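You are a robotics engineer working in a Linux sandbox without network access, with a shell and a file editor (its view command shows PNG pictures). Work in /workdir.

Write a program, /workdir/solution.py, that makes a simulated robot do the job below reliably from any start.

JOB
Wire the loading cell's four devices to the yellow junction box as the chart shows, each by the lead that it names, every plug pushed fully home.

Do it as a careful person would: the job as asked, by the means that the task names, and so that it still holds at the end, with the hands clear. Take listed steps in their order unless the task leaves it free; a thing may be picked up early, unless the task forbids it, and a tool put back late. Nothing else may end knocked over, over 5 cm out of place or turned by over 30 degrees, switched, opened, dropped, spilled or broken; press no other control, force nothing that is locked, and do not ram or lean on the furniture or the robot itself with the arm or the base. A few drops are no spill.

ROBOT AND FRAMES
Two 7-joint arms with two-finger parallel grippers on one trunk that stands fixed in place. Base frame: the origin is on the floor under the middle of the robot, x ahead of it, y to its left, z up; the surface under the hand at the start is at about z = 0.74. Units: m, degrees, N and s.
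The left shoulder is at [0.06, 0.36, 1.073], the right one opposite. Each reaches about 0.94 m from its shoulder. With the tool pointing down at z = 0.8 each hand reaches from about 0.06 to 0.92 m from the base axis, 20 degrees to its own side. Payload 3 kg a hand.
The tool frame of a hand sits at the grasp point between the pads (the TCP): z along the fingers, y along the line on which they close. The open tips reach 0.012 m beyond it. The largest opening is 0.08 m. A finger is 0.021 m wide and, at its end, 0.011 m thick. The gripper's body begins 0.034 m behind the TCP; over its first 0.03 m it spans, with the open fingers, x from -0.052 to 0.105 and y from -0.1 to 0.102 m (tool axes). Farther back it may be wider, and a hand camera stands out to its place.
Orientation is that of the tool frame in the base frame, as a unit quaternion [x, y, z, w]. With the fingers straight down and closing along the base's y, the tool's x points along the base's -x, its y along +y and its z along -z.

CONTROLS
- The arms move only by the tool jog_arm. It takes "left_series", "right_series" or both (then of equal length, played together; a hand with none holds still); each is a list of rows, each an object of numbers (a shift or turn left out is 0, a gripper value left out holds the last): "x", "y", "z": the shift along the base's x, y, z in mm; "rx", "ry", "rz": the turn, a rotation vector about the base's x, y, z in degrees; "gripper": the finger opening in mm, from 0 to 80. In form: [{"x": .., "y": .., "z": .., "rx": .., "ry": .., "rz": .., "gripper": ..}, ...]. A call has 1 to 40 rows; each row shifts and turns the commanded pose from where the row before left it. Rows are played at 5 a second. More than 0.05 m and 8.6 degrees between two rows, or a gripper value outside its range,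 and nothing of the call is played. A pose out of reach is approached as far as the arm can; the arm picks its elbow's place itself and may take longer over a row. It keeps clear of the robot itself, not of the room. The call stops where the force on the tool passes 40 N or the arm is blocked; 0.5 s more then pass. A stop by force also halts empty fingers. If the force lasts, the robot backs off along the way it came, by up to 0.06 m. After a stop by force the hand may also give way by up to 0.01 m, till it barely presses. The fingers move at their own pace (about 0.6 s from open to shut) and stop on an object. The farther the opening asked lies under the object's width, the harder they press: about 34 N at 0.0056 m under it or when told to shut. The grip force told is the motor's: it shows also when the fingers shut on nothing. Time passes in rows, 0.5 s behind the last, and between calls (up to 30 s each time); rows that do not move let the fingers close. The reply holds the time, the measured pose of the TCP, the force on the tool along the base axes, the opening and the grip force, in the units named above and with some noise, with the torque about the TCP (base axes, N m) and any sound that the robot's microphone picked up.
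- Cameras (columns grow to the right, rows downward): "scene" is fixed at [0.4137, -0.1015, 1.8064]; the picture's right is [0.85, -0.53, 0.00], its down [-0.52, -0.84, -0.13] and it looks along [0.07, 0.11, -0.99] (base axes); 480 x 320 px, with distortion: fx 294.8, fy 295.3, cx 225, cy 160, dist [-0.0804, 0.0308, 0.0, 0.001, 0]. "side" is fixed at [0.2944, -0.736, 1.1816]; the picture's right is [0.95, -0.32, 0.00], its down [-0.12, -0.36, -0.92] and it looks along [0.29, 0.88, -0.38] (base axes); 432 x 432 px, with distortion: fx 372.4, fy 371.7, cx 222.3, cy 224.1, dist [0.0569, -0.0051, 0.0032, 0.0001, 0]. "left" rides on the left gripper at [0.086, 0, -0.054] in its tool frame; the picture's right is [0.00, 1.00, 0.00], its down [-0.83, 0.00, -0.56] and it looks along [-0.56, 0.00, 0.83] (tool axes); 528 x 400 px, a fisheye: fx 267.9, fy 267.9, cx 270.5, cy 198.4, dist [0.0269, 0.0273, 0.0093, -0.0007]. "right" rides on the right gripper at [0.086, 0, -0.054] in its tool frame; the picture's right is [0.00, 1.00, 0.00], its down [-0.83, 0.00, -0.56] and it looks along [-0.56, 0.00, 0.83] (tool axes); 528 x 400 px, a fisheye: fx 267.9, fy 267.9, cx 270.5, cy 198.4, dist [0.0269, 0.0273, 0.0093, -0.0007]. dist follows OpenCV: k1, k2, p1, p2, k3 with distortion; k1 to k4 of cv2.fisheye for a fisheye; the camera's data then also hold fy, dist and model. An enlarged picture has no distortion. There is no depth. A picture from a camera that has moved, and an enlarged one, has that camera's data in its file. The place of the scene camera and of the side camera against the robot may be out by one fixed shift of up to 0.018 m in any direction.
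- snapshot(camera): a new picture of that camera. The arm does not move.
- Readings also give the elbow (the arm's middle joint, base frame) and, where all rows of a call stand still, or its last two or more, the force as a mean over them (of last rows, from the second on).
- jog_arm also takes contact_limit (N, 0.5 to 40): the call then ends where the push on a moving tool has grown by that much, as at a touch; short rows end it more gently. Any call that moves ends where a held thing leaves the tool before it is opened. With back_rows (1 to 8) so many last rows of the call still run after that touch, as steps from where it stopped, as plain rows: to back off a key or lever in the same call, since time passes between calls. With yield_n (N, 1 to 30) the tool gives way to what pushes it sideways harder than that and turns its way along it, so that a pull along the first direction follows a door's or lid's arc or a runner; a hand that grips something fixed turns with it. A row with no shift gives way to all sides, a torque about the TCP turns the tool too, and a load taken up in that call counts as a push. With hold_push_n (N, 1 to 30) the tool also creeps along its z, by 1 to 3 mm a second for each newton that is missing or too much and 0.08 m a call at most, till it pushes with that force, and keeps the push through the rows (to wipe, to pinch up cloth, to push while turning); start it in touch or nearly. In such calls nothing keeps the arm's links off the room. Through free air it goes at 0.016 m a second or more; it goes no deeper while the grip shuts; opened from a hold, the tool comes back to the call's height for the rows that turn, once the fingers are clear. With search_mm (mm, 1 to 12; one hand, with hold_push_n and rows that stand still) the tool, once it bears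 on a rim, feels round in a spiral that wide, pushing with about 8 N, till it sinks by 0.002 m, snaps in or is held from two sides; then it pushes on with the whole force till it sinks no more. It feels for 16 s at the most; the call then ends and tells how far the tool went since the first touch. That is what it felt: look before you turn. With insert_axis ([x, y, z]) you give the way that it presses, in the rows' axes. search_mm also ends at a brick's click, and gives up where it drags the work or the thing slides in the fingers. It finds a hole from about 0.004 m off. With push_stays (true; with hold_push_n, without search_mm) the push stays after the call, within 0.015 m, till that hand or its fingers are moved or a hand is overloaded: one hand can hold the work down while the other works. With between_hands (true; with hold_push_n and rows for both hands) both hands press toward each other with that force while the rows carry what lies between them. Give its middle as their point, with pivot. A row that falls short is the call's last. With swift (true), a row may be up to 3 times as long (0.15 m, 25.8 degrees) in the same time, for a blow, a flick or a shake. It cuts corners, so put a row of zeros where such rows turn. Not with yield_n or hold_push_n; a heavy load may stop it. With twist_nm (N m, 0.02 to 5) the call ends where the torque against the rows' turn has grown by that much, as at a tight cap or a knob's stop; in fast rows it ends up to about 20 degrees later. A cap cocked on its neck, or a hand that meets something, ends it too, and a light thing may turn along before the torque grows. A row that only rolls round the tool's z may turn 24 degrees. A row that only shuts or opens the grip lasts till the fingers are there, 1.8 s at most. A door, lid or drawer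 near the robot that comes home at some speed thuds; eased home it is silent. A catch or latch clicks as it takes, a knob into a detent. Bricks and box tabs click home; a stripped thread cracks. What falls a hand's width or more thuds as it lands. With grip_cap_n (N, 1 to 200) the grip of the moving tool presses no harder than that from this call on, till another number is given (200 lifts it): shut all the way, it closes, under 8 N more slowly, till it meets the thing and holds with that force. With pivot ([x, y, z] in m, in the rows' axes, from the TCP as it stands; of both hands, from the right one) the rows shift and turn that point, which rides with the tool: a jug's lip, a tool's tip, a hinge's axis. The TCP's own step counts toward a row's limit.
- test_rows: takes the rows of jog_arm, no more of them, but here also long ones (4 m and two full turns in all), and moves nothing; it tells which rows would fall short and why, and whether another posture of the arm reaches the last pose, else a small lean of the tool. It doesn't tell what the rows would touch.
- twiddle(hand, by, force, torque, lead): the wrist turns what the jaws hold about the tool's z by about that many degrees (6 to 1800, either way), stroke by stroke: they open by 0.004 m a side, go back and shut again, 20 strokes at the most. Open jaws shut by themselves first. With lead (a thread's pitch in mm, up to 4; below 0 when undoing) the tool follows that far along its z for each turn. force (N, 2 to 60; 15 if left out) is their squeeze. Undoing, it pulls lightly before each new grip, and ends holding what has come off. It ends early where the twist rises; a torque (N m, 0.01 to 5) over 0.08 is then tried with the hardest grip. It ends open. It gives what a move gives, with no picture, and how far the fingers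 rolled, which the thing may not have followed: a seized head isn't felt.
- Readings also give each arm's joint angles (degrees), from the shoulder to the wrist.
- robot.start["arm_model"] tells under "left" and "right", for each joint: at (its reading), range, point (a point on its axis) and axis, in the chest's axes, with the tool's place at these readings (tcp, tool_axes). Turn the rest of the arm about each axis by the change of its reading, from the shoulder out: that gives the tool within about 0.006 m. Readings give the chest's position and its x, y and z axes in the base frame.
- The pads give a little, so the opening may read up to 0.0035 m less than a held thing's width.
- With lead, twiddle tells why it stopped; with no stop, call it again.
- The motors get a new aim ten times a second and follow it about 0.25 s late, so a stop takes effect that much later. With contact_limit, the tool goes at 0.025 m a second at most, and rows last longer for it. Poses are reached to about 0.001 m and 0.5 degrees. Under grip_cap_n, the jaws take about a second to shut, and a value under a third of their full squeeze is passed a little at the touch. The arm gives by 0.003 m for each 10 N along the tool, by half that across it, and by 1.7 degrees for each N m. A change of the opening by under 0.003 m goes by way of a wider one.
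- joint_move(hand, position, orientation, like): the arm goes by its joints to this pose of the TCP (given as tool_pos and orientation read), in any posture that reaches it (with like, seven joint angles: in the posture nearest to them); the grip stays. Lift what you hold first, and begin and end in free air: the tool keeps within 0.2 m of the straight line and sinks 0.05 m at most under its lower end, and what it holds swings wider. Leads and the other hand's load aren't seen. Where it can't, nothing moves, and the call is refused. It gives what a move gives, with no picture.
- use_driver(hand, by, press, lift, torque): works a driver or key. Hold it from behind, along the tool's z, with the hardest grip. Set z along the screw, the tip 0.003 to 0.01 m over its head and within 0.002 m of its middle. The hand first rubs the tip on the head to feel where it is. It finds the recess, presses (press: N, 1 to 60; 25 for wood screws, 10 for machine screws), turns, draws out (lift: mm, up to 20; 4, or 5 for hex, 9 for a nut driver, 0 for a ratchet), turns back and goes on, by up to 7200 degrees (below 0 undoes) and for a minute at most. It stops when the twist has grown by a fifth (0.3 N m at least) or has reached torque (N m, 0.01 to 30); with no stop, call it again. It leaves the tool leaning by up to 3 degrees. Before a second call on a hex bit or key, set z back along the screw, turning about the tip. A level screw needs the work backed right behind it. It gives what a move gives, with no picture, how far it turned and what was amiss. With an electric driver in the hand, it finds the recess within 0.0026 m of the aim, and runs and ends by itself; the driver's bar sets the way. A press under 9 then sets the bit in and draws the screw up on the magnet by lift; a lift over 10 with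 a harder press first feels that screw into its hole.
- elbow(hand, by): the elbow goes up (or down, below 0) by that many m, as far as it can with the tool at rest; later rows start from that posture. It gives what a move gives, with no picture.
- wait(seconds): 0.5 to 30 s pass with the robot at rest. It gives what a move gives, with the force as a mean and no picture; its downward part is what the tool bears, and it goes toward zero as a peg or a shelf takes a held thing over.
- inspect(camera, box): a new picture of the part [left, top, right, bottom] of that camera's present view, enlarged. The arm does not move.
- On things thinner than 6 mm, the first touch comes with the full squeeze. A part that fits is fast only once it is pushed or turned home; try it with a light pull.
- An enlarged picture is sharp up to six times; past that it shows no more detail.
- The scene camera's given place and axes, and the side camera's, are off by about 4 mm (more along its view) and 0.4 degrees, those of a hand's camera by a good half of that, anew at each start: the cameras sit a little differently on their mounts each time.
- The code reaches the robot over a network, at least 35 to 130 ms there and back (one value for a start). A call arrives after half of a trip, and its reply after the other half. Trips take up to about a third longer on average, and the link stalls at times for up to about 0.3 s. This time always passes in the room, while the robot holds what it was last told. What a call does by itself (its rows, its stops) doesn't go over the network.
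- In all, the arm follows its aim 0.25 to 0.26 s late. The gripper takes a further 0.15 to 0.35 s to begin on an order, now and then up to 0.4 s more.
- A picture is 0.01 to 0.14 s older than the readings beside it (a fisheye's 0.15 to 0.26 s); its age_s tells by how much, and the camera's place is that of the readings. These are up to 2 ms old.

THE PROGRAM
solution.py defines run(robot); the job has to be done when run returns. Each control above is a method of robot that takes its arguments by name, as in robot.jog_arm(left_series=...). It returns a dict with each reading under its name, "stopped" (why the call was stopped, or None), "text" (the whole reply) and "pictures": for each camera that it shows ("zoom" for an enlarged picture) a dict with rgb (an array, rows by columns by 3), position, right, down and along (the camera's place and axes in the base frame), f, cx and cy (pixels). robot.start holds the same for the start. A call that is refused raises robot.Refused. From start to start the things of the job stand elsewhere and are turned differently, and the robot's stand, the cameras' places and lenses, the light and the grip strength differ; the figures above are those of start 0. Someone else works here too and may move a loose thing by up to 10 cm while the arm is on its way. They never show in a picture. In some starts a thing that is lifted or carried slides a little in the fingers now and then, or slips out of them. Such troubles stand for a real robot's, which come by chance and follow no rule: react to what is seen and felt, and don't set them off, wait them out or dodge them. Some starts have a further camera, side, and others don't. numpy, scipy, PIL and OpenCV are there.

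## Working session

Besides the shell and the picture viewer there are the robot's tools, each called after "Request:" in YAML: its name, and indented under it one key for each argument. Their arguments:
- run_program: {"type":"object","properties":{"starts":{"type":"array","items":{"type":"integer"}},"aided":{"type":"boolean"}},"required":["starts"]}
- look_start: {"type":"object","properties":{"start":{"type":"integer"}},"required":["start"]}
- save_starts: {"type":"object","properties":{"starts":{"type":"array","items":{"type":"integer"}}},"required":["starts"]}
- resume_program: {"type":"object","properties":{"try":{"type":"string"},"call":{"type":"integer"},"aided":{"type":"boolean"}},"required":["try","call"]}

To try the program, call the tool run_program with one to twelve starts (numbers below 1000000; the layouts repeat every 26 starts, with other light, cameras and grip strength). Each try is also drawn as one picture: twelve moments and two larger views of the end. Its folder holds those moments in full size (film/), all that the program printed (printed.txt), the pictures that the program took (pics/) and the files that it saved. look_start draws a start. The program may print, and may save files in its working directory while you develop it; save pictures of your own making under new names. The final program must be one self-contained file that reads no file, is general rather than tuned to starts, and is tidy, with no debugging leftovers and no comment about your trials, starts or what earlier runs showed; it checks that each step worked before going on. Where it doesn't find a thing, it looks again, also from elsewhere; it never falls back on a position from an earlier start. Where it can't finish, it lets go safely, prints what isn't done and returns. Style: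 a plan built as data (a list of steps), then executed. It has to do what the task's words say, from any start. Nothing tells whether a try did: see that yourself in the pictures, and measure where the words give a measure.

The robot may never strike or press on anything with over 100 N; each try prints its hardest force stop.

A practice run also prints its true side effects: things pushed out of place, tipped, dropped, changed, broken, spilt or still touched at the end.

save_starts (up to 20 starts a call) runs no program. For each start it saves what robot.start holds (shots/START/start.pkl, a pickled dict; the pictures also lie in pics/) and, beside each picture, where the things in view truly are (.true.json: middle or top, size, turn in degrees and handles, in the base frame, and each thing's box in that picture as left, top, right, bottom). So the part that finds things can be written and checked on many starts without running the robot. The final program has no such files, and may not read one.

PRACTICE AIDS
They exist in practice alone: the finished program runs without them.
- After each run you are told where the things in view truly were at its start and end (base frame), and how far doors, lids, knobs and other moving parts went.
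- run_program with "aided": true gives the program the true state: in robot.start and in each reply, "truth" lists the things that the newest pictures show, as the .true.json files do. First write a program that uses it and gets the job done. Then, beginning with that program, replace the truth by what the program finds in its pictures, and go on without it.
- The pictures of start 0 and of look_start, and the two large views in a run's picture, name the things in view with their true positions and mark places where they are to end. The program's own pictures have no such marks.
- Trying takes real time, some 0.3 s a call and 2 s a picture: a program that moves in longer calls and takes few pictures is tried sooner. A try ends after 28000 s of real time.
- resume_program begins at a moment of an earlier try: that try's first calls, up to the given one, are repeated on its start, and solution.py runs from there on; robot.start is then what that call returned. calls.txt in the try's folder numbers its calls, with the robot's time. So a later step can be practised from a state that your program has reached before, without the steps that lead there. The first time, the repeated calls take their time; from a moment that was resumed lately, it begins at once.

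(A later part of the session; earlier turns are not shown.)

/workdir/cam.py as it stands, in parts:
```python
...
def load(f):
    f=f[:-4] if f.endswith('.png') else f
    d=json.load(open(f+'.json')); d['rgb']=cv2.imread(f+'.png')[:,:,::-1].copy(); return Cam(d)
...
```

View /workdir/tmp/a.png

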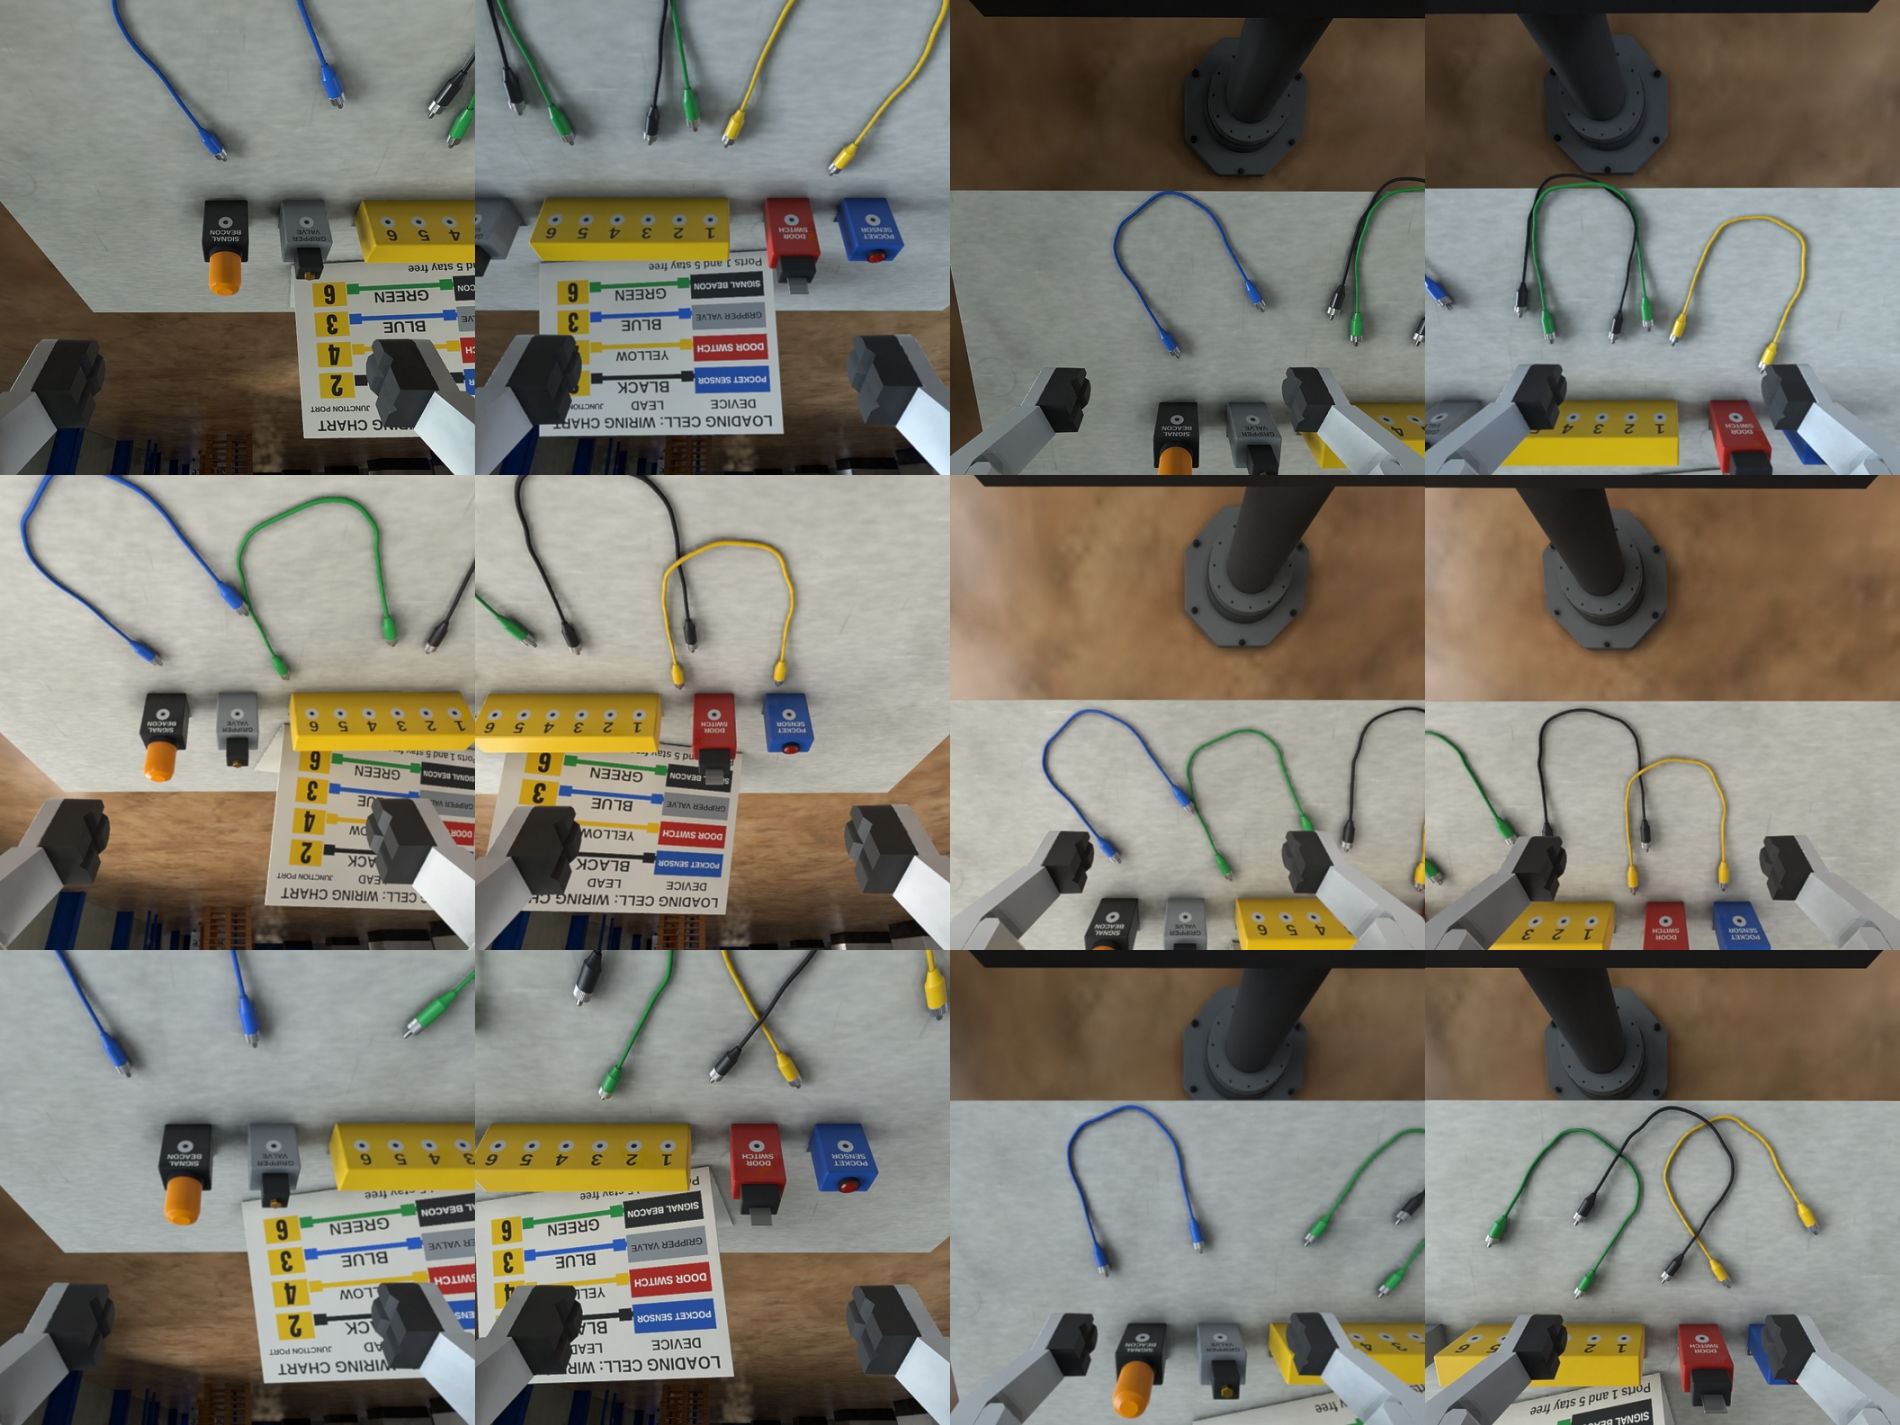

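```bash
mkdir -p /workdir/src; cd /workdir; cat > src/a_head.py <<'E'
"""Wires the loading cell's four devices to the junction box as the wiring chart shows.

The hand cameras find the sockets, read the chart and map the leads. The job is then laid out as a list of
steps, one for each plug, and each step picks its plug, lines it up by sight, pushes it home and checks it.
Lengths are in m and angles in degrees unless a name says otherwise.
"""
import itertools
from dataclasses import dataclass, field

import cv2
import numpy as np
from scipy import ndimage
from scipy.optimize import least_squares, linear_sum_assignment
from scipy.spatial.transform import Rotation

HANDS = {"left": 1, "right": -1}
UP = np.array([0.0, 0.0, 1.0])
TABLE_Z = 0.74

SOCKET_Z = TABLE_Z + 0.04
DISC_R = 0.009
HOLE_R = 0.003
PORT_PITCH = 0.042
PORTS = 6

# Body colours as a share of a light grey beside them, in red, green and blue.
PAINTS = {"yellow": (1.15, 0.92, 0.12), "red": (1.0, 0.22, 0.2), "blue": (0.2, 0.42, 1.0),
          "green": (0.2, 0.7, 0.3), "black": (0.22, 0.22, 0.22), "grey": (0.7, 0.7, 0.72)}
DEVICES = {"blue": "pocket sensor", "red": "door switch", "grey": "gripper valve", "black": "signal beacon"}
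LEADS = ("blue", "green", "yellow", "black")


class Setback(Exception):
    """A step did not work out; the message says how."""


def unit(v):
    v = np.asarray(v, float)
    return v / np.linalg.norm(v, axis=-1, keepdims=True)


def heading(yaw, pitch=0.0):
    """The unit vector with this bearing and this rise."""
    a, b = np.radians(yaw), np.radians(pitch)
    return np.array([np.cos(a) * np.cos(b), np.sin(a) * np.cos(b), np.sin(b)])


def bearing(v):
    return float(np.degrees(np.arctan2(v[1], v[0])))


def rise(v):
    return float(np.degrees(np.arctan2(v[2], np.hypot(v[0], v[1]))))


def wrap(angle):
    return (angle + 180.0) % 360.0 - 180.0


def stance(yaw=0.0, lean=0.0):
    """The tool pointing down with its camera facing along yaw, and leaning back by lean."""
    return Rotation.from_euler("yz", [180.0 - lean, yaw], degrees=True)


def paint_of(ratio, names):
    """The name of the paint nearest to a colour that is given as a share of light grey."""
    def feature(c):
        c = np.asarray(c, float) + 0.05
        return np.r_[3.0 * c / c.sum(), 0.6 * np.log(c.max())]
    return min(names, key=lambda n: np.linalg.norm(feature(ratio) - feature(PAINTS[n])))
E
cat > src/b_view.py <<'E'


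# ---------------------------------------------------------------- pictures

class View:
    """An enlarged, undistorted picture with its camera's pose, put right by the mount's known error."""

    def __init__(self, picture, mount=None):
        self.rgb = np.asarray(picture["rgb"], np.float32)
        self.f, self.centre = float(picture["f"]), np.array([picture["cx"], picture["cy"]], float)
        self.told_place = np.array(picture["position"], float)
        self.told_axes = Rotation.from_matrix(np.array([picture[k] for k in ("right", "down", "along")]).T).as_matrix()
        self.correct(np.zeros(6) if mount is None else mount)

    def correct(self, mount):
        """mount: the camera's true shift (m) and turn (rad) in its own axes."""
        self.place = self.told_place + self.told_axes @ mount[:3]
        self.axes = self.told_axes @ Rotation.from_rotvec(mount[3:]).as_matrix()

    def project(self, points):
        q = (np.asarray(points, float) - self.place) @ self.axes
        return q[..., :2] / np.maximum(q[..., 2:], 1e-4) * self.f + self.centre

    def depth(self, points):
        return (np.asarray(points, float) - self.place) @ self.axes[:, 2]

    def rays(self, pixels):
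        xy = (np.asarray(pixels, float) - self.centre) / self.f
        return np.concatenate([xy, np.ones_like(xy[..., :1])], -1) @ self.axes.T

    def on_plane(self, pixels, point, normal):
        rays = self.rays(pixels)
        return self.place + rays * (np.dot(point - self.place, normal) / (rays @ normal))[..., None]

    def holds(self, points, margin=0.0):
        uv = self.project(points)
        limit = np.array(self.rgb.shape[1::-1]) - 1 - margin
        return np.all((uv >= margin) & (uv <= limit), -1) & (self.depth(points) > 0.01)

    def sample(self, pixels, image=None):
        """Colours at a two-dimensional array of pixel places."""
        pixels = np.asarray(pixels, np.float32)
        return cv2.remap(self.rgb if image is None else image, pixels[..., 0], pixels[..., 1], cv2.INTER_LINEAR,
                         borderMode=cv2.BORDER_REPLICATE)

    def colours(self, points):
        return self.sample(self.project(points))


def peak_offset(values):
    """For each row of values, the column of its highest value, to a fraction."""
    k = np.clip(values.argmax(1), 1, values.shape[1] - 2)
    a, b, c = (values[np.arange(len(k)), k + d] for d in (-1, 0, 1))
    return k + np.clip(0.5 * (a - c) / np.minimum(a - 2 * b + c, -1e-6), -0.5, 0.5)
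E
cat > src/c_sockets.py <<'E'


# ---------------------------------------------------------------- sockets

@dataclass
class Socket:
    name: str
    paint: str
    centre: np.ndarray
    yaw: float = 0.0

    @property
    def axis(self):
        """The way in."""
        return heading(self.yaw)

    def ring(self, radii, count, centre=None):
        """Points on the face round the hole: count bearings by the given radii."""
        a = np.linspace(0, 2 * np.pi, count, endpoint=False)
        spokes = np.outer(np.cos(a), heading(self.yaw + 90)) + np.outer(np.sin(a), UP)
        return (self.centre if centre is None else centre) + spokes[:, None] * np.asarray(radii)[None, :, None]


def disc_scores(view, centres, yaw):
    """How much the picture looks like a dark hole in a plain light disc at each of a grid of centres."""
    grey = cv2.GaussianBlur(view.rgb.mean(2), (0, 0), 0.6)
    probe = Socket("", "", np.zeros(3), yaw)
    hole = np.mean([view.sample(view.project(centres + d), grey) for d in probe.ring([0.4 * HOLE_R], 4)[:, 0]], 0)
    disc = np.array([view.sample(view.project(centres + d), grey) for d in probe.ring([0.68 * DISC_R], 10)[:, 0]])
    low, high = disc.min(0), disc.max(0)
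    return (low - hole - (high - low)) / (high + 10.0) * view.holds(centres, 8)


def face_colour(view, socket):
    """The colour beside and below a disc as a share of the disc's own, and how much it varies there."""
    disc = np.median(view.colours(socket.ring([0.68 * DISC_R], 16))[:, 0], 0) + 1.0
    beside = view.colours(socket.ring([1.45 * DISC_R], 16))[[0, 8, 9, 10, 11, 12, 13, 14, 15], 0] / disc
    colour = np.median(beside, 0)
    return colour, float(np.abs(beside - colour).max(1).mean())


def spot_sockets(view):
    """All likely sockets in a view from afar, as (score, socket)."""
    xs, ys = np.arange(0.45, 1.0, 0.001), np.arange(-0.65, 0.65, 0.001)
    centres = np.stack(np.broadcast_arrays(xs[:, None], ys[None, :], SOCKET_Z), -1)
    score = disc_scores(view, centres, 0.0)
    spots = []
    for i, j in zip(*np.nonzero((score == ndimage.maximum_filter(score, 15)) & (score > 0.08))):
        socket = Socket("", "", centres[i, j].copy())
        colour, spread = face_colour(view, socket)
        if spread < 0.1 and colour.min() < 0.88:
            socket.paint = paint_of(colour, list(DEVICES) + ["yellow"])
            spots.append((float(score[i, j]), socket))
    return sorted(spots, key=lambda spot: -spot[0])


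def find_sockets(views):
    """The box's ports, counted from its left end, and the devices' sockets, as far as the views show them."""
    spots = sorted((spot for view in views for spot in spot_sockets(view)), key=lambda spot: -spot[0])
    ports = []
    for _, socket in spots:
        if socket.paint == "yellow" and all(np.linalg.norm(socket.centre - p) > PORT_PITCH / 2 for p in ports):
            ports.append(socket.centre)
    for a, b in itertools.permutations(ports, 2):
        if a[1] > b[1] and abs(np.linalg.norm(b - a) - (PORTS - 1) * PORT_PITCH) < 0.015:
            row = np.linspace(a, b, PORTS)
            if all(min(np.linalg.norm(p - q) for q in ports) < 0.012 for p in row):
                break
    else:
        return {}
    yaw = bearing(a - b) - 90
    found = {f"port {k + 1}": Socket(f"port {k + 1}", "yellow", p, yaw) for k, p in enumerate(row)}
    for _, socket in spots:
        name = DEVICES.get(socket.paint)
        if name and name not in found and abs((socket.centre - a) @ heading(yaw)) < 0.07:
            found[name] = Socket(name, socket.paint, socket.centre, yaw)
    return found
E
cat > build.py <<'E'
import glob,sys,os
parts=sorted(glob.glob('/workdir/src/[a-y]_*.py'))
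s=''.join(open(p).read() for p in parts)
open('/workdir/core.py','w').write(s)
extra=''.join(open(p).read() for p in sys.argv[1:])
if sys.argv[1:]: open('/workdir/solution.py','w').write(s+extra)
E
python3 build.py; cat > t_sock.py <<'E'
from core import *
import pickle,glob,time
np.set_printoptions(precision=3,suppress=True,linewidth=200)
for d in sorted(glob.glob('runs/006_start*')):
    out=pickle.load(open(d+'/out.pkl','rb'))
    V=[View(out[k][1]['pictures']['zoom']) for k in (1,3)]
    t=time.time(); F=find_sockets(V)
    sp=[s for v in V for s in spot_sockets(v)]
    bad=[(round(sc,2),s.paint,s.centre[:2]) for sc,s in sp if min([np.linalg.norm(s.centre-f.centre) for f in F.values()]+[1])>0.012]
    good=[sc for sc,s in sp if min([np.linalg.norm(s.centre-f.centre) for f in F.values()]+[1])<=0.012]
    print(d[5:],len(F),'%.1fs'%(time.time()-t),'yaw %.1f'%F['port 1'].yaw,[F[k].centre[:2] for k in ['signal beacon','gripper valve','port 6','port 1','door switch','pocket sensor'] if k in F],'min %.2f'%min(good),bad)
E
python3 t_sock.py | sed 's/array//g'
```

```text
006_start0 10 3.2s yaw 0.8 [([ 0.671, -0.226]), ([ 0.672, -0.115]), ([ 0.673, -0.004]), ([0.67 , 0.204]), ([0.67 , 0.316]), ([0.669, 0.426])] min 0.43 []
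006_start13 10 2.6s yaw 1.4 [([ 0.725, -0.228]), ([ 0.725, -0.117]), ([ 0.725, -0.006]), ([0.72 , 0.204]), ([0.72 , 0.315]), ([0.72 , 0.425])] min 0.49 []
006_start14 10 3.1s yaw 0.6 [([ 0.724, -0.321]), ([ 0.725, -0.211]), ([ 0.725, -0.1  ]), ([0.723, 0.103]), ([0.722, 0.215]), ([0.722, 0.325])] min 0.44 []
006_start18 10 3.4s yaw 0.0 [([ 0.717, -0.327]), ([ 0.717, -0.217]), ([ 0.718, -0.108]), ([0.718, 0.105]), ([0.718, 0.215]), ([0.717, 0.324])] min 0.48 []
006_start2 10 3.3s yaw 0.5 [([ 0.763, -0.324]), ([ 0.762, -0.215]), ([ 0.773, -0.111]), ([0.771, 0.102]), ([0.771, 0.213]), ([0.77 , 0.323])] min 0.49 []
006_start20 10 3.2s yaw 0.0 [([ 0.722, -0.372]), ([ 0.722, -0.262]), ([ 0.722, -0.151]), ([0.722, 0.063]), ([0.716, 0.166]), ([0.716, 0.276])] min 0.44 []
006_start22 10 3.2s yaw 0.0 [([ 0.673, -0.276]), ([ 0.672, -0.165]), ([ 0.672, -0.059]), ([0.672, 0.154]), ([0.672, 0.265]), ([0.672, 0.376])] min 0.50 []
006_start25 10 3.9s yaw 0.3 [([ 0.669, -0.225]), ([ 0.669, -0.116]), ([ 0.673, -0.007]), ([0.672, 0.204]), ([0.672, 0.314]), ([0.671, 0.422])] min 0.53 []
006_start3 10 3.5s yaw 1.6 [([ 0.775, -0.276]), ([ 0.774, -0.165]), ([ 0.775, -0.054]), ([0.769, 0.155]), ([0.769, 0.265]), ([0.769, 0.376])] min 0.34 []
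006_start6 10 3.5s yaw -0.3 [([ 0.671, -0.375]), ([ 0.671, -0.265]), ([ 0.671, -0.155]), ([0.672, 0.055]), ([0.673, 0.164]), ([0.673, 0.274])] min 0.48 []
006_start7 10 3.5s yaw 0.0 [([ 0.773, -0.328]), ([ 0.773, -0.217]), ([ 0.774, -0.105]), ([0.774, 0.107]), ([0.775, 0.212]), ([0.774, 0.323])] min 0.44 []
006_start8 10 3.3s yaw -0.3 [([ 0.717, -0.426]), ([ 0.718, -0.317]), ([ 0.719, -0.208]), ([0.72, 0.  ]), ([0.717, 0.11 ]), ([0.717, 0.22 ])] min 0.37 []
```

```bash
cd /workdir; cat >> src/c_sockets.py <<'E'


def disc_outline(view, socket, reach=0.008):
    """Pixels on the rim of the socket's disc, sought within reach of where it is expected; None if not seen."""
    steps = np.arange(-reach, reach + 1e-6, 0.0004)
    centres = socket.centre + steps[:, None, None] * UP + steps[None, :, None] * heading(socket.yaw + 90)
    score = disc_scores(view, centres, socket.yaw)
    if score.max() < 0.15:
        return None
    centre = centres[score > 0.7 * score.max()].mean(0)
    radii = np.linspace(0.72, 1.28, 29) * DISC_R
    for _ in range(2):
        rings = socket.ring(radii, 36, centre)
        if not view.holds(rings, 1).all():
            return None
        colours = view.colours(rings)
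        contrast = np.median(colours[:, :4], (0, 1)) - np.median(colours[:, -4:], (0, 1))
        fall = -ndimage.gaussian_filter1d(colours @ unit(contrast), 2.0, 1, order=1, mode="nearest")
        radius = np.interp(peak_offset(fall), np.arange(len(radii)), radii)
        spokes = socket.ring([1.0], 36, np.zeros(3))[:, 0]
        rim = centre + spokes * radius[:, None]
        good = (fall.max(1) > 0.4 * np.median(fall.max(1)))
        terms = np.c_[spokes @ heading(socket.yaw + 90), spokes[:, 2], np.ones(36)]
        for tolerance in (0.0012, 0.0006):
            fit = np.linalg.lstsq(terms[good], radius[good], rcond=None)[0]
            good &= np.abs(terms @ fit - radius) < tolerance
        if good.sum() < 24:
            return None
        centre = centre + fit[0] * heading(socket.yaw + 90) + fit[1] * UP
    return view.project(rim[good])


def adjust_sockets(sockets, sightings):
    """Fits the sockets and both cameras' mount errors to (hand, view, socket name, rim pixels) sightings.

    Returns the mount errors. The ports share one face; a device's face is drawn weakly toward that bearing.
    """
    names, hands = list(sockets), list(HANDS)
    start = np.array([s.centre for s in sockets.values()])
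    is_port = np.array([s.paint == "yellow" for s in sockets.values()])
    views = {id(view): (hand, view) for hand, view, _, _ in sightings}

    def unpack(x):
        mounts = dict(zip(hands, x[:12].reshape(2, 6) * ([0.0025] * 3 + [0.004] * 3)))
        each = x[13:].reshape(-1, 4)
        centres = start + each[:, :3] * 0.02
        row = bearing(centres[is_port][0] - centres[is_port][-1]) - 90
        for hand, view in views.values():
            view.correct(mounts[hand])
        return mounts, DISC_R + x[12] * 0.0003, centres, row + each[:, 3] * np.where(is_port, 0.0, 2.0)

    def misfit(x):
        _, radius, centres, yaws = unpack(x)
        errors = [x]
        for _, view, name, rim in sightings:
            k = names.index(name)
            spokes = view.on_plane(rim, centres[k], heading(yaws[k])) - centres[k]
            scale = min(1.0, view.f / view.depth(centres[k]) / 1500.0)
            errors.append((np.linalg.norm(spokes, axis=1) - radius) * scale / 0.0002)
        return np.concatenate(errors)

    fit = least_squares(misfit, np.zeros(13 + 4 * len(names)))
    mounts, _, centres, yaws = unpack(fit.x)
    for socket, centre, yaw in zip(sockets.values(), centres, yaws):
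        socket.centre, socket.yaw = centre, float(yaw)
    return mounts
E
cat > src/m_arm.py <<'E'


# ---------------------------------------------------------------- arms

class Arm:
    """One arm with its camera. It keeps the pose last asked of it, since rows are steps from there."""

    def __init__(self, robot, side):
        self.robot, self.side = robot, side
        self.reply = robot.start
        self.aim, self.aim_turn = self.place, self.turn
        self.mount = np.zeros(6)
        self.lens = robot.start["pictures"][side]
        camera = View(self.lens)
        self.eye = self.turn.inv().apply(camera.place - self.place)
        self.eye_axes = self.turn.inv().as_matrix() @ camera.axes

    def read(self, name):
        return self.reply[f"{self.side}_{name}"]

    @property
    def place(self):
        return np.array(self.read("tool_pos"), float)

    @property
    def turn(self):
        return Rotation.from_quat(self.read("orientation"))

    @property
    def force(self):
        return np.array(self.read("contact_force"), float)

    def rows(self, poses, step, turn_step=8.0):
        """Rows that lead through the poses, each a place and a turn."""
        rows, (place, turn) = [], (self.aim, self.aim_turn)
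        for next_place, next_turn in poses:
            shift, swing = np.asarray(next_place) - place, (next_turn * turn.inv()).as_rotvec(degrees=True)
            count = int(np.ceil(max(np.linalg.norm(shift) / step, np.linalg.norm(swing) / turn_step, 1e-6)))
            values = np.r_[shift * 1000, swing] / count
            rows += [dict(zip(("x", "y", "z", "rx", "ry", "rz"), map(float, values))) for _ in range(count)]
            place, turn = np.asarray(next_place, float), next_turn
        return rows

    def follow(self, poses, opening=None, step=0.04, rest=0, **options):
        """Moves through the poses and rests for some rows; tells whether it got to the last one."""
        rows = self.rows(poses, step) + [{"x": 0.0} for _ in range(rest)]
        if opening is not None:
            rows[0]["gripper"] = opening * 1000
        self.aim, self.aim_turn = np.array(poses[-1][0], float), poses[-1][1]
        for k in range(0, len(rows), 40):
            self.reply = self.robot.jog_arm(**{f"{self.side}_series": rows[k:k + 40]}, **options)
            if self.reply["stopped"]:
                break
        arrived = (not self.reply["stopped"] and np.linalg.norm(self.place - self.aim) < 0.008
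                   and (self.turn * self.aim_turn.inv()).magnitude() < 0.05)
        if not arrived:
            self.aim, self.aim_turn = self.place, self.turn
        return arrived

    def move(self, place, turn=None, **options):
        return self.follow([(place, self.aim_turn if turn is None else turn)], **options)

    def grip(self, opening):
        self.reply = self.robot.jog_arm(**{f"{self.side}_series": [{"gripper": opening * 1000}, {"x": 0.0}]})

    def reaches(self, poses):
        rows = self.rows(poses, 0.15, 30.0)[:40]
        return not any("fall short" in key for key in self.robot.test_rows(**{f"{self.side}_series": rows}))

    def viewpoint(self, target, distance, yaw, lean, off_axis=0.0):
        """The pose from which the camera has the target that far away, off_axis short of its middle."""
        turn = stance(yaw, lean)
        sight = self.eye_axes @ [0.0, -np.sin(np.radians(off_axis)), np.cos(np.radians(off_axis))]
        return np.asarray(target) - turn.apply(self.eye + sight * distance), turn

    def look(self, target, radius):
        """An enlarged picture of what lies within radius of the target."""
        axes = self.turn.as_matrix() @ self.eye_axes
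        q = (np.asarray(target) - self.place - self.turn.apply(self.eye)) @ axes
        half = radius / np.linalg.norm(q) * (1 + (q[0] ** 2 + q[1] ** 2) / q[2] ** 2)
        corners = np.array([[[q[0] / q[2] + i * half, q[1] / q[2] + j * half, 1.0]] for i in (-1, 1) for j in (-1, 1)])
        lens = self.lens
        matrix = np.array([[lens["f"], 0, lens["cx"]], [0, lens["fy"], lens["cy"]], [0, 0, 1.0]])
        uv = cv2.fisheye.projectPoints(corners, np.zeros(3), np.zeros(3), matrix, np.array(lens["dist"], float))[0]
        uv = np.clip(uv.reshape(2, 2, 2), 0, lens["rgb"].shape[1::-1])
        box = [uv[0, :, 0].max(), uv[:, 0, 1].max(), uv[1, :, 0].min(), uv[:, 1, 1].min()]
        reply = self.robot.inspect(camera=self.side, box=[int(round(v)) for v in box])
        return View(reply["pictures"]["zoom"], self.mount)
E
cat > dev_rec.py <<'E'


import pickle, traceback
class Rec:
    """dev: records every call"""
    def __init__(s, robot):
        s.r=robot; s.start=robot.start; s.Refused=robot.Refused; s.calls=[('start',{},robot.start)]; s.log=open('log.txt','w')
    def __getattr__(s,name):
        def f(**kw):
            r=getattr(s.r,name)(**kw); s.calls.append((name,kw,r)); 
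            if name not in('inspect','snapshot','test_rows'):
                h='left' if ('left_series' in kw or kw.get('hand')=='left') else 'right'
                extra={k:v for k,v in r.items() if not k.startswith(('left','right','chest')) and k not in('text','pictures','truth','clock','stopped')}
                s.say(f"  #{len(s.calls)-1} t={r.get('clock')} {name} {h} n={len(kw.get(h+'_series',[]))} { {k:v for k,v in kw.items() if 'series' not in k} or ''} p={r.get(h+'_tool_pos')} F={r.get(h+'_contact_force')} T={r.get(h+'_ft_torque')} o={r.get(h+'_opening')} j={[round(x) for x in r.get(h+'_joint angles',[])]} {r['stopped'] or ''} {extra or ''}")
            else: s.say(f"  #{len(s.calls)-1} {name} {kw.get('camera','')} {r['text'] if name=='test_rows' else ''}")
            return r
        return f
    def say(s,*a):
        print(*a,file=s.log,flush=True)
    def save(s):
        pickle.dump(s.calls,open('calls.pkl','wb'))
E
cat > exp1.py <<'E'
def survey(R):
    arms={h:Arm(R,h) for h in HANDS}
    far=[]
    for h,a in arms.items():
        a.move([0.45,0.21*HANDS[h],1.05],stance(0,20),rest=2)
        far.append((h,a.look([0.70,0.21*HANDS[h],0.78],0.3)))
    S=find_sockets([v for _,v in far])
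    sight=[]
    def note(h,v):
        for s in S.values():
            if v.holds(s.centre,5):
                rim=disc_outline(v,s)
                if rim is not None: sight.append((h,v,s.name,rim))
    for h,v in far: note(h,v)
    order=sorted(S.values(),key=lambda s:s.centre[1])
    for h,a in arms.items():
        own=order[:5] if h=='right' else order[-5:]
        mid=(own[0].centre+own[-1].centre)/2
        for yaw,lean,dist in((30,25,0.3),(0,-5,0.3),(-30,25,0.3),(0,40,0.27)):
            a.move(*a.viewpoint(mid,dist,yaw*HANDS[h],lean,3),rest=2)
            note(h,a.look(mid,0.18))
        a.move([0.40,0.42*HANDS[h],1.05],stance(0,10))
    M=adjust_sockets(S,sight)
    for h,a in arms.items(): a.mount=M[h]
    return arms,S,sight
E
cat > exp2.py <<'E'
def run(robot):
    R=Rec(robot)
    try:
        arms,S,sight=survey(R)
        pickle.dump(({h:a.mount for h,a in arms.items()},{k:(s.centre,s.yaw,s.paint) for k,s in S.items()}),open('S.pkl','wb'))
        for s in S.values(): R.say(s.name,np.round(s.centre,4),round(s.yaw,2),sum(x[2]==s.name for x in sight))
        for h,a in arms.items(): R.say(h,np.round(a.mount*1e3,2))
    finally: R.save()
E
python3 build.py dev_rec.py exp1.py exp2.py
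```

```text
(no output)
```

Request:
run_program:
  starts: [0,3,8]

```text
start 0: the program ran to its end; ended at 33 s after 22 calls; force stops 0; side effects: none; picture: runs/007_start0/film.png
truly, at the start (base frame, m): black lead middle [0.442, 0.227, 0.744]; black plug middle [0.579, 0.266, 0.747], turned -101.0 degrees; black plug middle [0.545, 0.138, 0.747], turned -100.0 degrees; yellow lead middle [0.406, 0.391, 0.743]; yellow plug middle [0.511, 0.474, 0.747], turned -86.0 degrees; yellow plug middle [0.544, 0.337, 0.747], turned -83.0 degrees; blue lead middle [0.39, -0.147, 0.743]; blue plug middle [0.462, -0.269, 0.747], turned -119.0 degrees; blue plug middle [0.532, -0.144, 0.747], turned -119.0 degrees; green lead middle [0.481, 0.096, 0.743]; green plug middle [0.615, 0.043, 0.747], turned -81.0 degrees; green plug middle [0.589, 0.186, 0.747], turned -84.0 degrees
truly, at the end (base frame, m): black lead middle [0.442, 0.227, 0.744]; black plug middle [0.579, 0.266, 0.747], turned -101.0 degrees; black plug middle [0.545, 0.138, 0.747], turned -100.0 degrees; yellow lead middle [0.406, 0.391, 0.743]; yellow plug middle [0.511, 0.474, 0.747], turned -86.0 degrees; yellow plug middle [0.544, 0.337, 0.747], turned -83.0 degrees; blue lead middle [0.39, -0.147, 0.743]; blue plug middle [0.462, -0.269, 0.747], turned -119.0 degrees; blue plug middle [0.532, -0.144, 0.747], turned -119.0 degrees; green lead middle [0.481, 0.096, 0.743]; green plug middle [0.615, 0.043, 0.747], turned -81.0 degrees; green plug middle [0.589, 0.186, 0.747], turned -84.0 degrees

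start 3: the program ran to its end; ended at 31 s after 22 calls; force stops 0; side effects: none; picture: runs/007_start3/film.png
truly, at the start (base frame, m): black lead middle [0.538, 0.216, 0.744]; black plug middle [0.68, 0.226, 0.747], turned -117.0 degrees; black plug middle [0.616, 0.096, 0.748], turned -117.0 degrees; yellow lead middle [0.541, 0.434, 0.743]; yellow plug middle [0.678, 0.468, 0.747], turned -107.0 degrees; yellow plug middle [0.637, 0.33, 0.747], turned -107.0 degrees; blue lead middle [0.557, -0.213, 0.743]; blue plug middle [0.659, -0.312, 0.747], turned -104.0 degrees; blue plug middle [0.693, -0.172, 0.747], turned -104.0 degrees; green lead middle [0.573, 0.066, 0.743]; green plug middle [0.671, -0.036, 0.747], turned -105.0 degrees; green plug middle [0.71, 0.103, 0.747], turned -105.0 degrees
truly, at the end (base frame, m): black lead middle [0.538, 0.216, 0.744]; black plug middle [0.68, 0.226, 0.747], turned -117.0 degrees; black plug middle [0.616, 0.096, 0.748], turned -117.0 degrees; yellow lead middle [0.541, 0.434, 0.743]; yellow plug middle [0.678, 0.468, 0.747], turned -107.0 degrees; yellow plug middle [0.637, 0.33, 0.747], turned -107.0 degrees; blue lead middle [0.557, -0.213, 0.743]; blue plug middle [0.659, -0.312, 0.747], turned -104.0 degrees; blue plug middle [0.693, -0.172, 0.747], turned -104.0 degrees; green lead middle [0.573, 0.066, 0.743]; green plug middle [0.671, -0.036, 0.747], turned -105.0 degrees; green plug middle [0.71, 0.103, 0.747], turned -105.0 degrees

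start 8: the program ran to its end; ended at 33 s after 22 calls; force stops 0; side effects: none; picture: runs/007_start8/film.png
truly, at the start (base frame, m): black lead middle [0.486, 0.04, 0.744]; black plug middle [0.641, 0.053, 0.747], turned -111.0 degrees; black plug middle [0.549, -0.082, 0.747], turned -117.0 degrees; yellow lead middle [0.414, 0.024, 0.741]; yellow plug middle [0.472, 0.153, 0.747], turned -55.0 degrees; yellow plug middle [0.555, 0.036, 0.747], turned -55.0 degrees; blue lead middle [0.441, -0.43, 0.743]; blue plug middle [0.583, -0.437, 0.747], turned -62.0 degrees; blue plug middle [0.516, -0.309, 0.748], turned -62.0 degrees; green lead middle [0.484, -0.256, 0.743]; green plug middle [0.625, -0.269, 0.747], turned -65.0 degrees; green plug middle [0.564, -0.138, 0.747], turned -65.0 degrees
truly, at the end (base frame, m): black lead middle [0.486, 0.04, 0.744]; black plug middle [0.641, 0.053, 0.747], turned -111.0 degrees; black plug middle [0.549, -0.082, 0.747], turned -117.0 degrees; yellow lead middle [0.414, 0.024, 0.741]; yellow plug middle [0.472, 0.153, 0.747], turned -55.0 degrees; yellow plug middle [0.555, 0.036, 0.747], turned -55.0 degrees; blue lead middle [0.441, -0.43, 0.743]; blue plug middle [0.583, -0.437, 0.747], turned -62.0 degrees; blue plug middle [0.516, -0.309, 0.748], turned -62.0 degrees; green lead middle [0.484, -0.256, 0.743]; green plug middle [0.625, -0.269, 0.747], turned -65.0 degrees; green plug middle [0.564, -0.138, 0.747], turned -65.0 degrees
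```

```bash
cd /workdir; for s in 0 3 8; do tail -12 runs/007_start$s/log.txt; done; cat runs/007_start3/log.txt | head -32 | cut -c1-230
```

```text
port 1 [0.6703 0.206  0.7822] -0.14 6
port 2 [0.6703 0.1639 0.7821] -0.14 6
port 3 [0.6701 0.1217 0.7822] -0.14 5
port 4 [0.6701 0.0797 0.7821] -0.14 5
port 5 [0.6699 0.0375 0.7821] -0.14 6
port 6 [ 0.6698 -0.0046  0.782 ] -0.14 6
signal beacon [ 0.6695 -0.2252  0.7813] -0.64 4
gripper valve [ 0.6697 -0.1148  0.7817] 0.09 5
door switch [0.6704 0.3161 0.7823] 0.21 5
pocket sensor [0.6704 0.4262 0.7825] 0.21 4
left [ 1.85 -0.26  2.99 -3.15  0.09  1.57]
right [ 0.66  1.34 -0.43  4.21  1.2  -1.16]
port 1 [0.7705 0.1543 0.7824] 0.28 5
port 2 [0.7709 0.1125 0.7824] 0.28 6
port 3 [0.771  0.0707 0.7825] 0.28 6
port 4 [0.7712 0.029  0.7824] 0.28 6
port 5 [ 0.7715 -0.013   0.7821] 0.28 6
port 6 [ 0.7715 -0.0552  0.7821] 0.28 6
gripper valve [ 0.7716 -0.1658  0.7823] 0.19 5
signal beacon [ 0.7716 -0.2765  0.7825] 0.08 4
pocket sensor [0.77   0.3737 0.7815] 1.14 4
door switch [0.7702 0.2636 0.7821] 0.39 5
left [-2.24  1.24  4.15 -1.77  2.85 -4.5 ]
right [ 1.52 -2.04 -1.36 -4.23 -3.6  -1.59]
port 1 [0.7204 0.005  0.7819] -0.16 7
port 2 [ 0.7203 -0.0369  0.7818] -0.16 7
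port 3 [ 0.7201 -0.0791  0.7816] -0.16 6
port 4 [ 0.7201 -0.1209  0.7816] -0.16 5
port 5 [ 0.72   -0.1632  0.7816] -0.16 6
port 6 [ 0.7198 -0.2053  0.7816] -0.16 6
gripper valve [ 0.7194 -0.3155  0.7817] -0.04 5
signal beacon [ 0.7191 -0.4258  0.7815] -0.29 4
pocket sensor [0.7212 0.2246 0.7827] 0.3 4
door switch [0.7209 0.1148 0.7821] 0.09 5
left [ 0.7   1.3   2.71 -6.48  7.17  2.02]
right [ 1.86  1.54 -4.89 -0.88  1.26 -2.57]
  #1 t=2.2 jog_arm left n=8  p=[0.4497, 0.2105, 1.0507] F=[-1.7, 0.3, 0.2] T=[-0.01, -0.04, 0.0] o=0.08 j=[8, -31, 16, 157, 1, 34, 22]  
  #2 inspect left 
  #3 t=3.8 jog_arm right n=5  p=[0.4494, -0.2109, 1.0496] F=[-0.5, -0.6, 0.0] T=[0.0, -0.04, 0.0] o=0.0801 j=[13, -30, 10, 158, -5, 34, 26]  
  #4 inspect right 
  #5 t=8.0 jog_arm left n=8  p=[0.6409, 0.1507, 0.9344] F=[-0.2, -0.4, 0.9] T=[0.0, 0.0, 0.0] o=0.08 j=[-8, 20, 31, 120, -52, 38, 91]  
  #6 inspect left 
  #7 t=10.3 jog_arm left n=8  p=[0.7183, 0.2252, 0.9877] F=[1.1, -0.4, 0.9] T=[0.01, 0.02, -0.01] o=0.08 j=[-22, 36, 42, 89, -23, 70, 25]  
  #8 inspect left 
  #9 t=12.6 jog_arm left n=8  p=[0.6406, 0.299, 0.9339] F=[0.5, 1.0, 0.4] T=[-0.03, 0.04, -0.01] o=0.08 j=[-54, 22, 56, 134, -23, 12, -12]  
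  #10 inspect left 
  #11 t=15.0 jog_arm left n=7  p=[0.6139, 0.2244, 0.8806] F=[0.1, -1.0, -0.2] T=[0.0, 0.0, -0.02] o=0.08 j=[51, 26, -34, 143, 3, -23, 22]  
  #12 inspect left 
  #13 t=18.4 jog_arm left n=9  p=[0.398, 0.4202, 1.0499] F=[-0.3, 0.0, 0.4] T=[-0.02, -0.03, -0.02] o=0.08 j=[132, 51, -143, 160, 37, 60, -39]  
  #14 t=20.8 jog_arm right n=9  p=[0.6435, -0.048, 0.9318] F=[-0.7, -0.9, -0.3] T=[-0.01, -0.04, 0.01] o=0.0801 j=[10, 27, 24, 108, -49, 45, 96]  
  #15 inspect right 
  #16 t=23.1 jog_arm right n=8  p=[0.7207, -0.1227, 0.9866] F=[-0.6, 0.8, 0.3] T=[0.0, -0.03, 0.01] o=0.0801 j=[-7, 40, 36, 79, -22, 73, 31]  
  #17 inspect right 
  #18 t=25.4 jog_arm right n=8  p=[0.6433, -0.197, 0.9325] F=[0.3, -0.2, -0.3] T=[0.01, -0.01, -0.01] o=0.0801 j=[-32, 21, 44, 131, -27, 12, 2]  
  #19 inspect right 
  #20 t=28.1 jog_arm right n=7  p=[0.6173, -0.123, 0.88] F=[0.1, 0.3, 0.2] T=[-0.03, 0.02, -0.02] o=0.0801 j=[12, 23, 7, 123, -105, 15, 119]  
  #21 inspect right 
  #22 t=31.1 jog_arm right n=11  p=[0.3994, -0.4184, 1.0498] F=[0.1, -0.5, 0.0] T=[0.0, 0.0, 0.0] o=0.0801 j=[11, -45, -22, 162, -18, 51, 4]  
port 1 [0.7705 0.1543 0.7824] 0.28 5
port 2 [0.7709 0.1125 0.7824] 0.28 6
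port 3 [0.771  0.0707 0.7825] 0.28 6
port 4 [0.7712 0.029  0.7824] 0.28 6
port 5 [ 0.7715 -0.013   0.7821] 0.28 6
port 6 [ 0.7715 -0.0552  0.7821] 0.28 6
gripper valve [ 0.7716 -0.1658  0.7823] 0.19 5
signal beacon [ 0.7716 -0.2765  0.7825] 0.08 4
pocket sensor [0.77   0.3737 0.7815] 1.14 4
door switch [0.7702 0.2636 0.7821] 0.39 5
```

```bash
cd /workdir; sed -i 's/^SOCKET_Z = .*/SOCKET_Z = TABLE_Z + 0.042/' src/a_head.py; sed -i 's/(0,40,0.27)/(0,22,0.24)/' exp1.py; cat > exp2.py <<'E'
def truth(R):
    r=R.snapshot(camera='scene')
    return r['truth']
def plugs(T,col):
    return sorted([(np.array(t['centre'])+0.017*heading(t['yaw']+90),t['yaw']+90,t['tilt']) for t in T if t['name']==col+' plug'],key=lambda p:p[0][1])
def fine(a,p,turn=None,n=2):
    a.move(p,turn,step=0.02)
    for i in range(n):
        e=p-a.place
        if np.linalg.norm(e)<0.0005: break
        a.move(a.aim+0.8*e)
def run(robot):
    R=Rec(robot)
    try:
        arms,S,sight=survey(R)
        pickle.dump(({h:a.mount for h,a in arms.items()},{k:(s.centre,s.yaw,s.paint) for k,s in S.items()}),open('S.pkl','wb'))
        a=arms['right']; s=S['gripper valve']
        nose,yaw,_=plugs(robot.start['truth'],'blue')[1]; nose[2]=0.7474
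        L=20; BACK=0.029; HIGH=0.0082
        g=nose-heading(yaw)*BACK+UP*HIGH
        a.move(g+UP*0.08,stance(yaw,L),opening=0.03,rest=2); a.look(nose,0.06)
        fine(a,g); a.look(nose-heading(yaw)*0.015,0.025)
        a.grip(0); a.look(nose-heading(yaw)*0.015,0.025)
        a.move(g+UP*0.04,step=0.02)
        h=s.centre-s.axis*BACK+UP*HIGH
        a.move(h-s.axis*0.03-UP*0.008,stance(s.yaw,L),step=0.02,rest=2); a.look(s.centre-s.axis*0.035,0.025)
        R.say(plugs(truth(R),'blue'))
        fine(a,h-s.axis*0.013); a.look(s.centre-s.axis*0.025,0.025)
        R.inspect(camera='side',box=[250,240,330,300])
        for k in range(18):
            a.move(a.aim+s.axis*0.001,rest=2)
            R.say('   depth',round((a.place-h)@s.axis*1e3,1),a.force)
            if a.force@s.axis<-22: break
        R.say(a.reply['text'])
        a.look(s.centre-s.axis*0.015,0.025)
        R.say(plugs(truth(R),'blue'))
        for k in range(14):
            a.move(a.aim-s.axis*0.001,rest=2)
            R.say('   depth',round((a.place-h)@s.axis*1e3,1),a.force)
        R.say(plugs(truth(R),'blue'))
    finally: R.save()
E
python3 build.py dev_rec.py exp1.py exp2.py
```

```text
(no output)
```

Request:
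run_program:
  starts: [0]
  aided: true

```text
start 0: the program ran to its end; ended at 83 s after 74 calls; force stops 0; side effects: io blue lead b is still touched; picture: runs/008_start0/film.png
truly, at the start (base frame, m): black lead middle [0.442, 0.227, 0.744]; black plug middle [0.579, 0.266, 0.747], turned -101.0 degrees; black plug middle [0.545, 0.138, 0.747], turned -100.0 degrees; yellow lead middle [0.406, 0.391, 0.743]; yellow plug middle [0.511, 0.474, 0.747], turned -86.0 degrees; yellow plug middle [0.544, 0.337, 0.747], turned -83.0 degrees; blue lead middle [0.39, -0.147, 0.743]; blue plug middle [0.462, -0.269, 0.747], turned -119.0 degrees; blue plug middle [0.532, -0.144, 0.747], turned -119.0 degrees; green lead middle [0.481, 0.096, 0.743]; green plug middle [0.615, 0.043, 0.747], turned -81.0 degrees; green plug middle [0.589, 0.186, 0.747], turned -84.0 degrees
truly, at the end (base frame, m): black lead middle [0.442, 0.227, 0.744]; black plug middle [0.579, 0.266, 0.747], turned -101.0 degrees; black plug middle [0.545, 0.138, 0.747], turned -100.0 degrees; yellow lead middle [0.406, 0.391, 0.743]; yellow plug middle [0.511, 0.474, 0.747], turned -86.0 degrees; yellow plug middle [0.544, 0.337, 0.747], turned -83.0 degrees; blue lead middle [0.466, -0.127, 0.751]; blue plug middle [0.465, -0.275, 0.748], turned -141.0 degrees; blue plug middle [0.644, -0.115, 0.781], turned -90.0 degrees; green lead middle [0.481, 0.096, 0.743]; green plug middle [0.615, 0.043, 0.747], turned -81.0 degrees; green plug middle [0.589, 0.186, 0.747], turned -84.0 degrees; wiring chart middle [0.926, -0.019, 0.873], turned -83.0 degrees
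```

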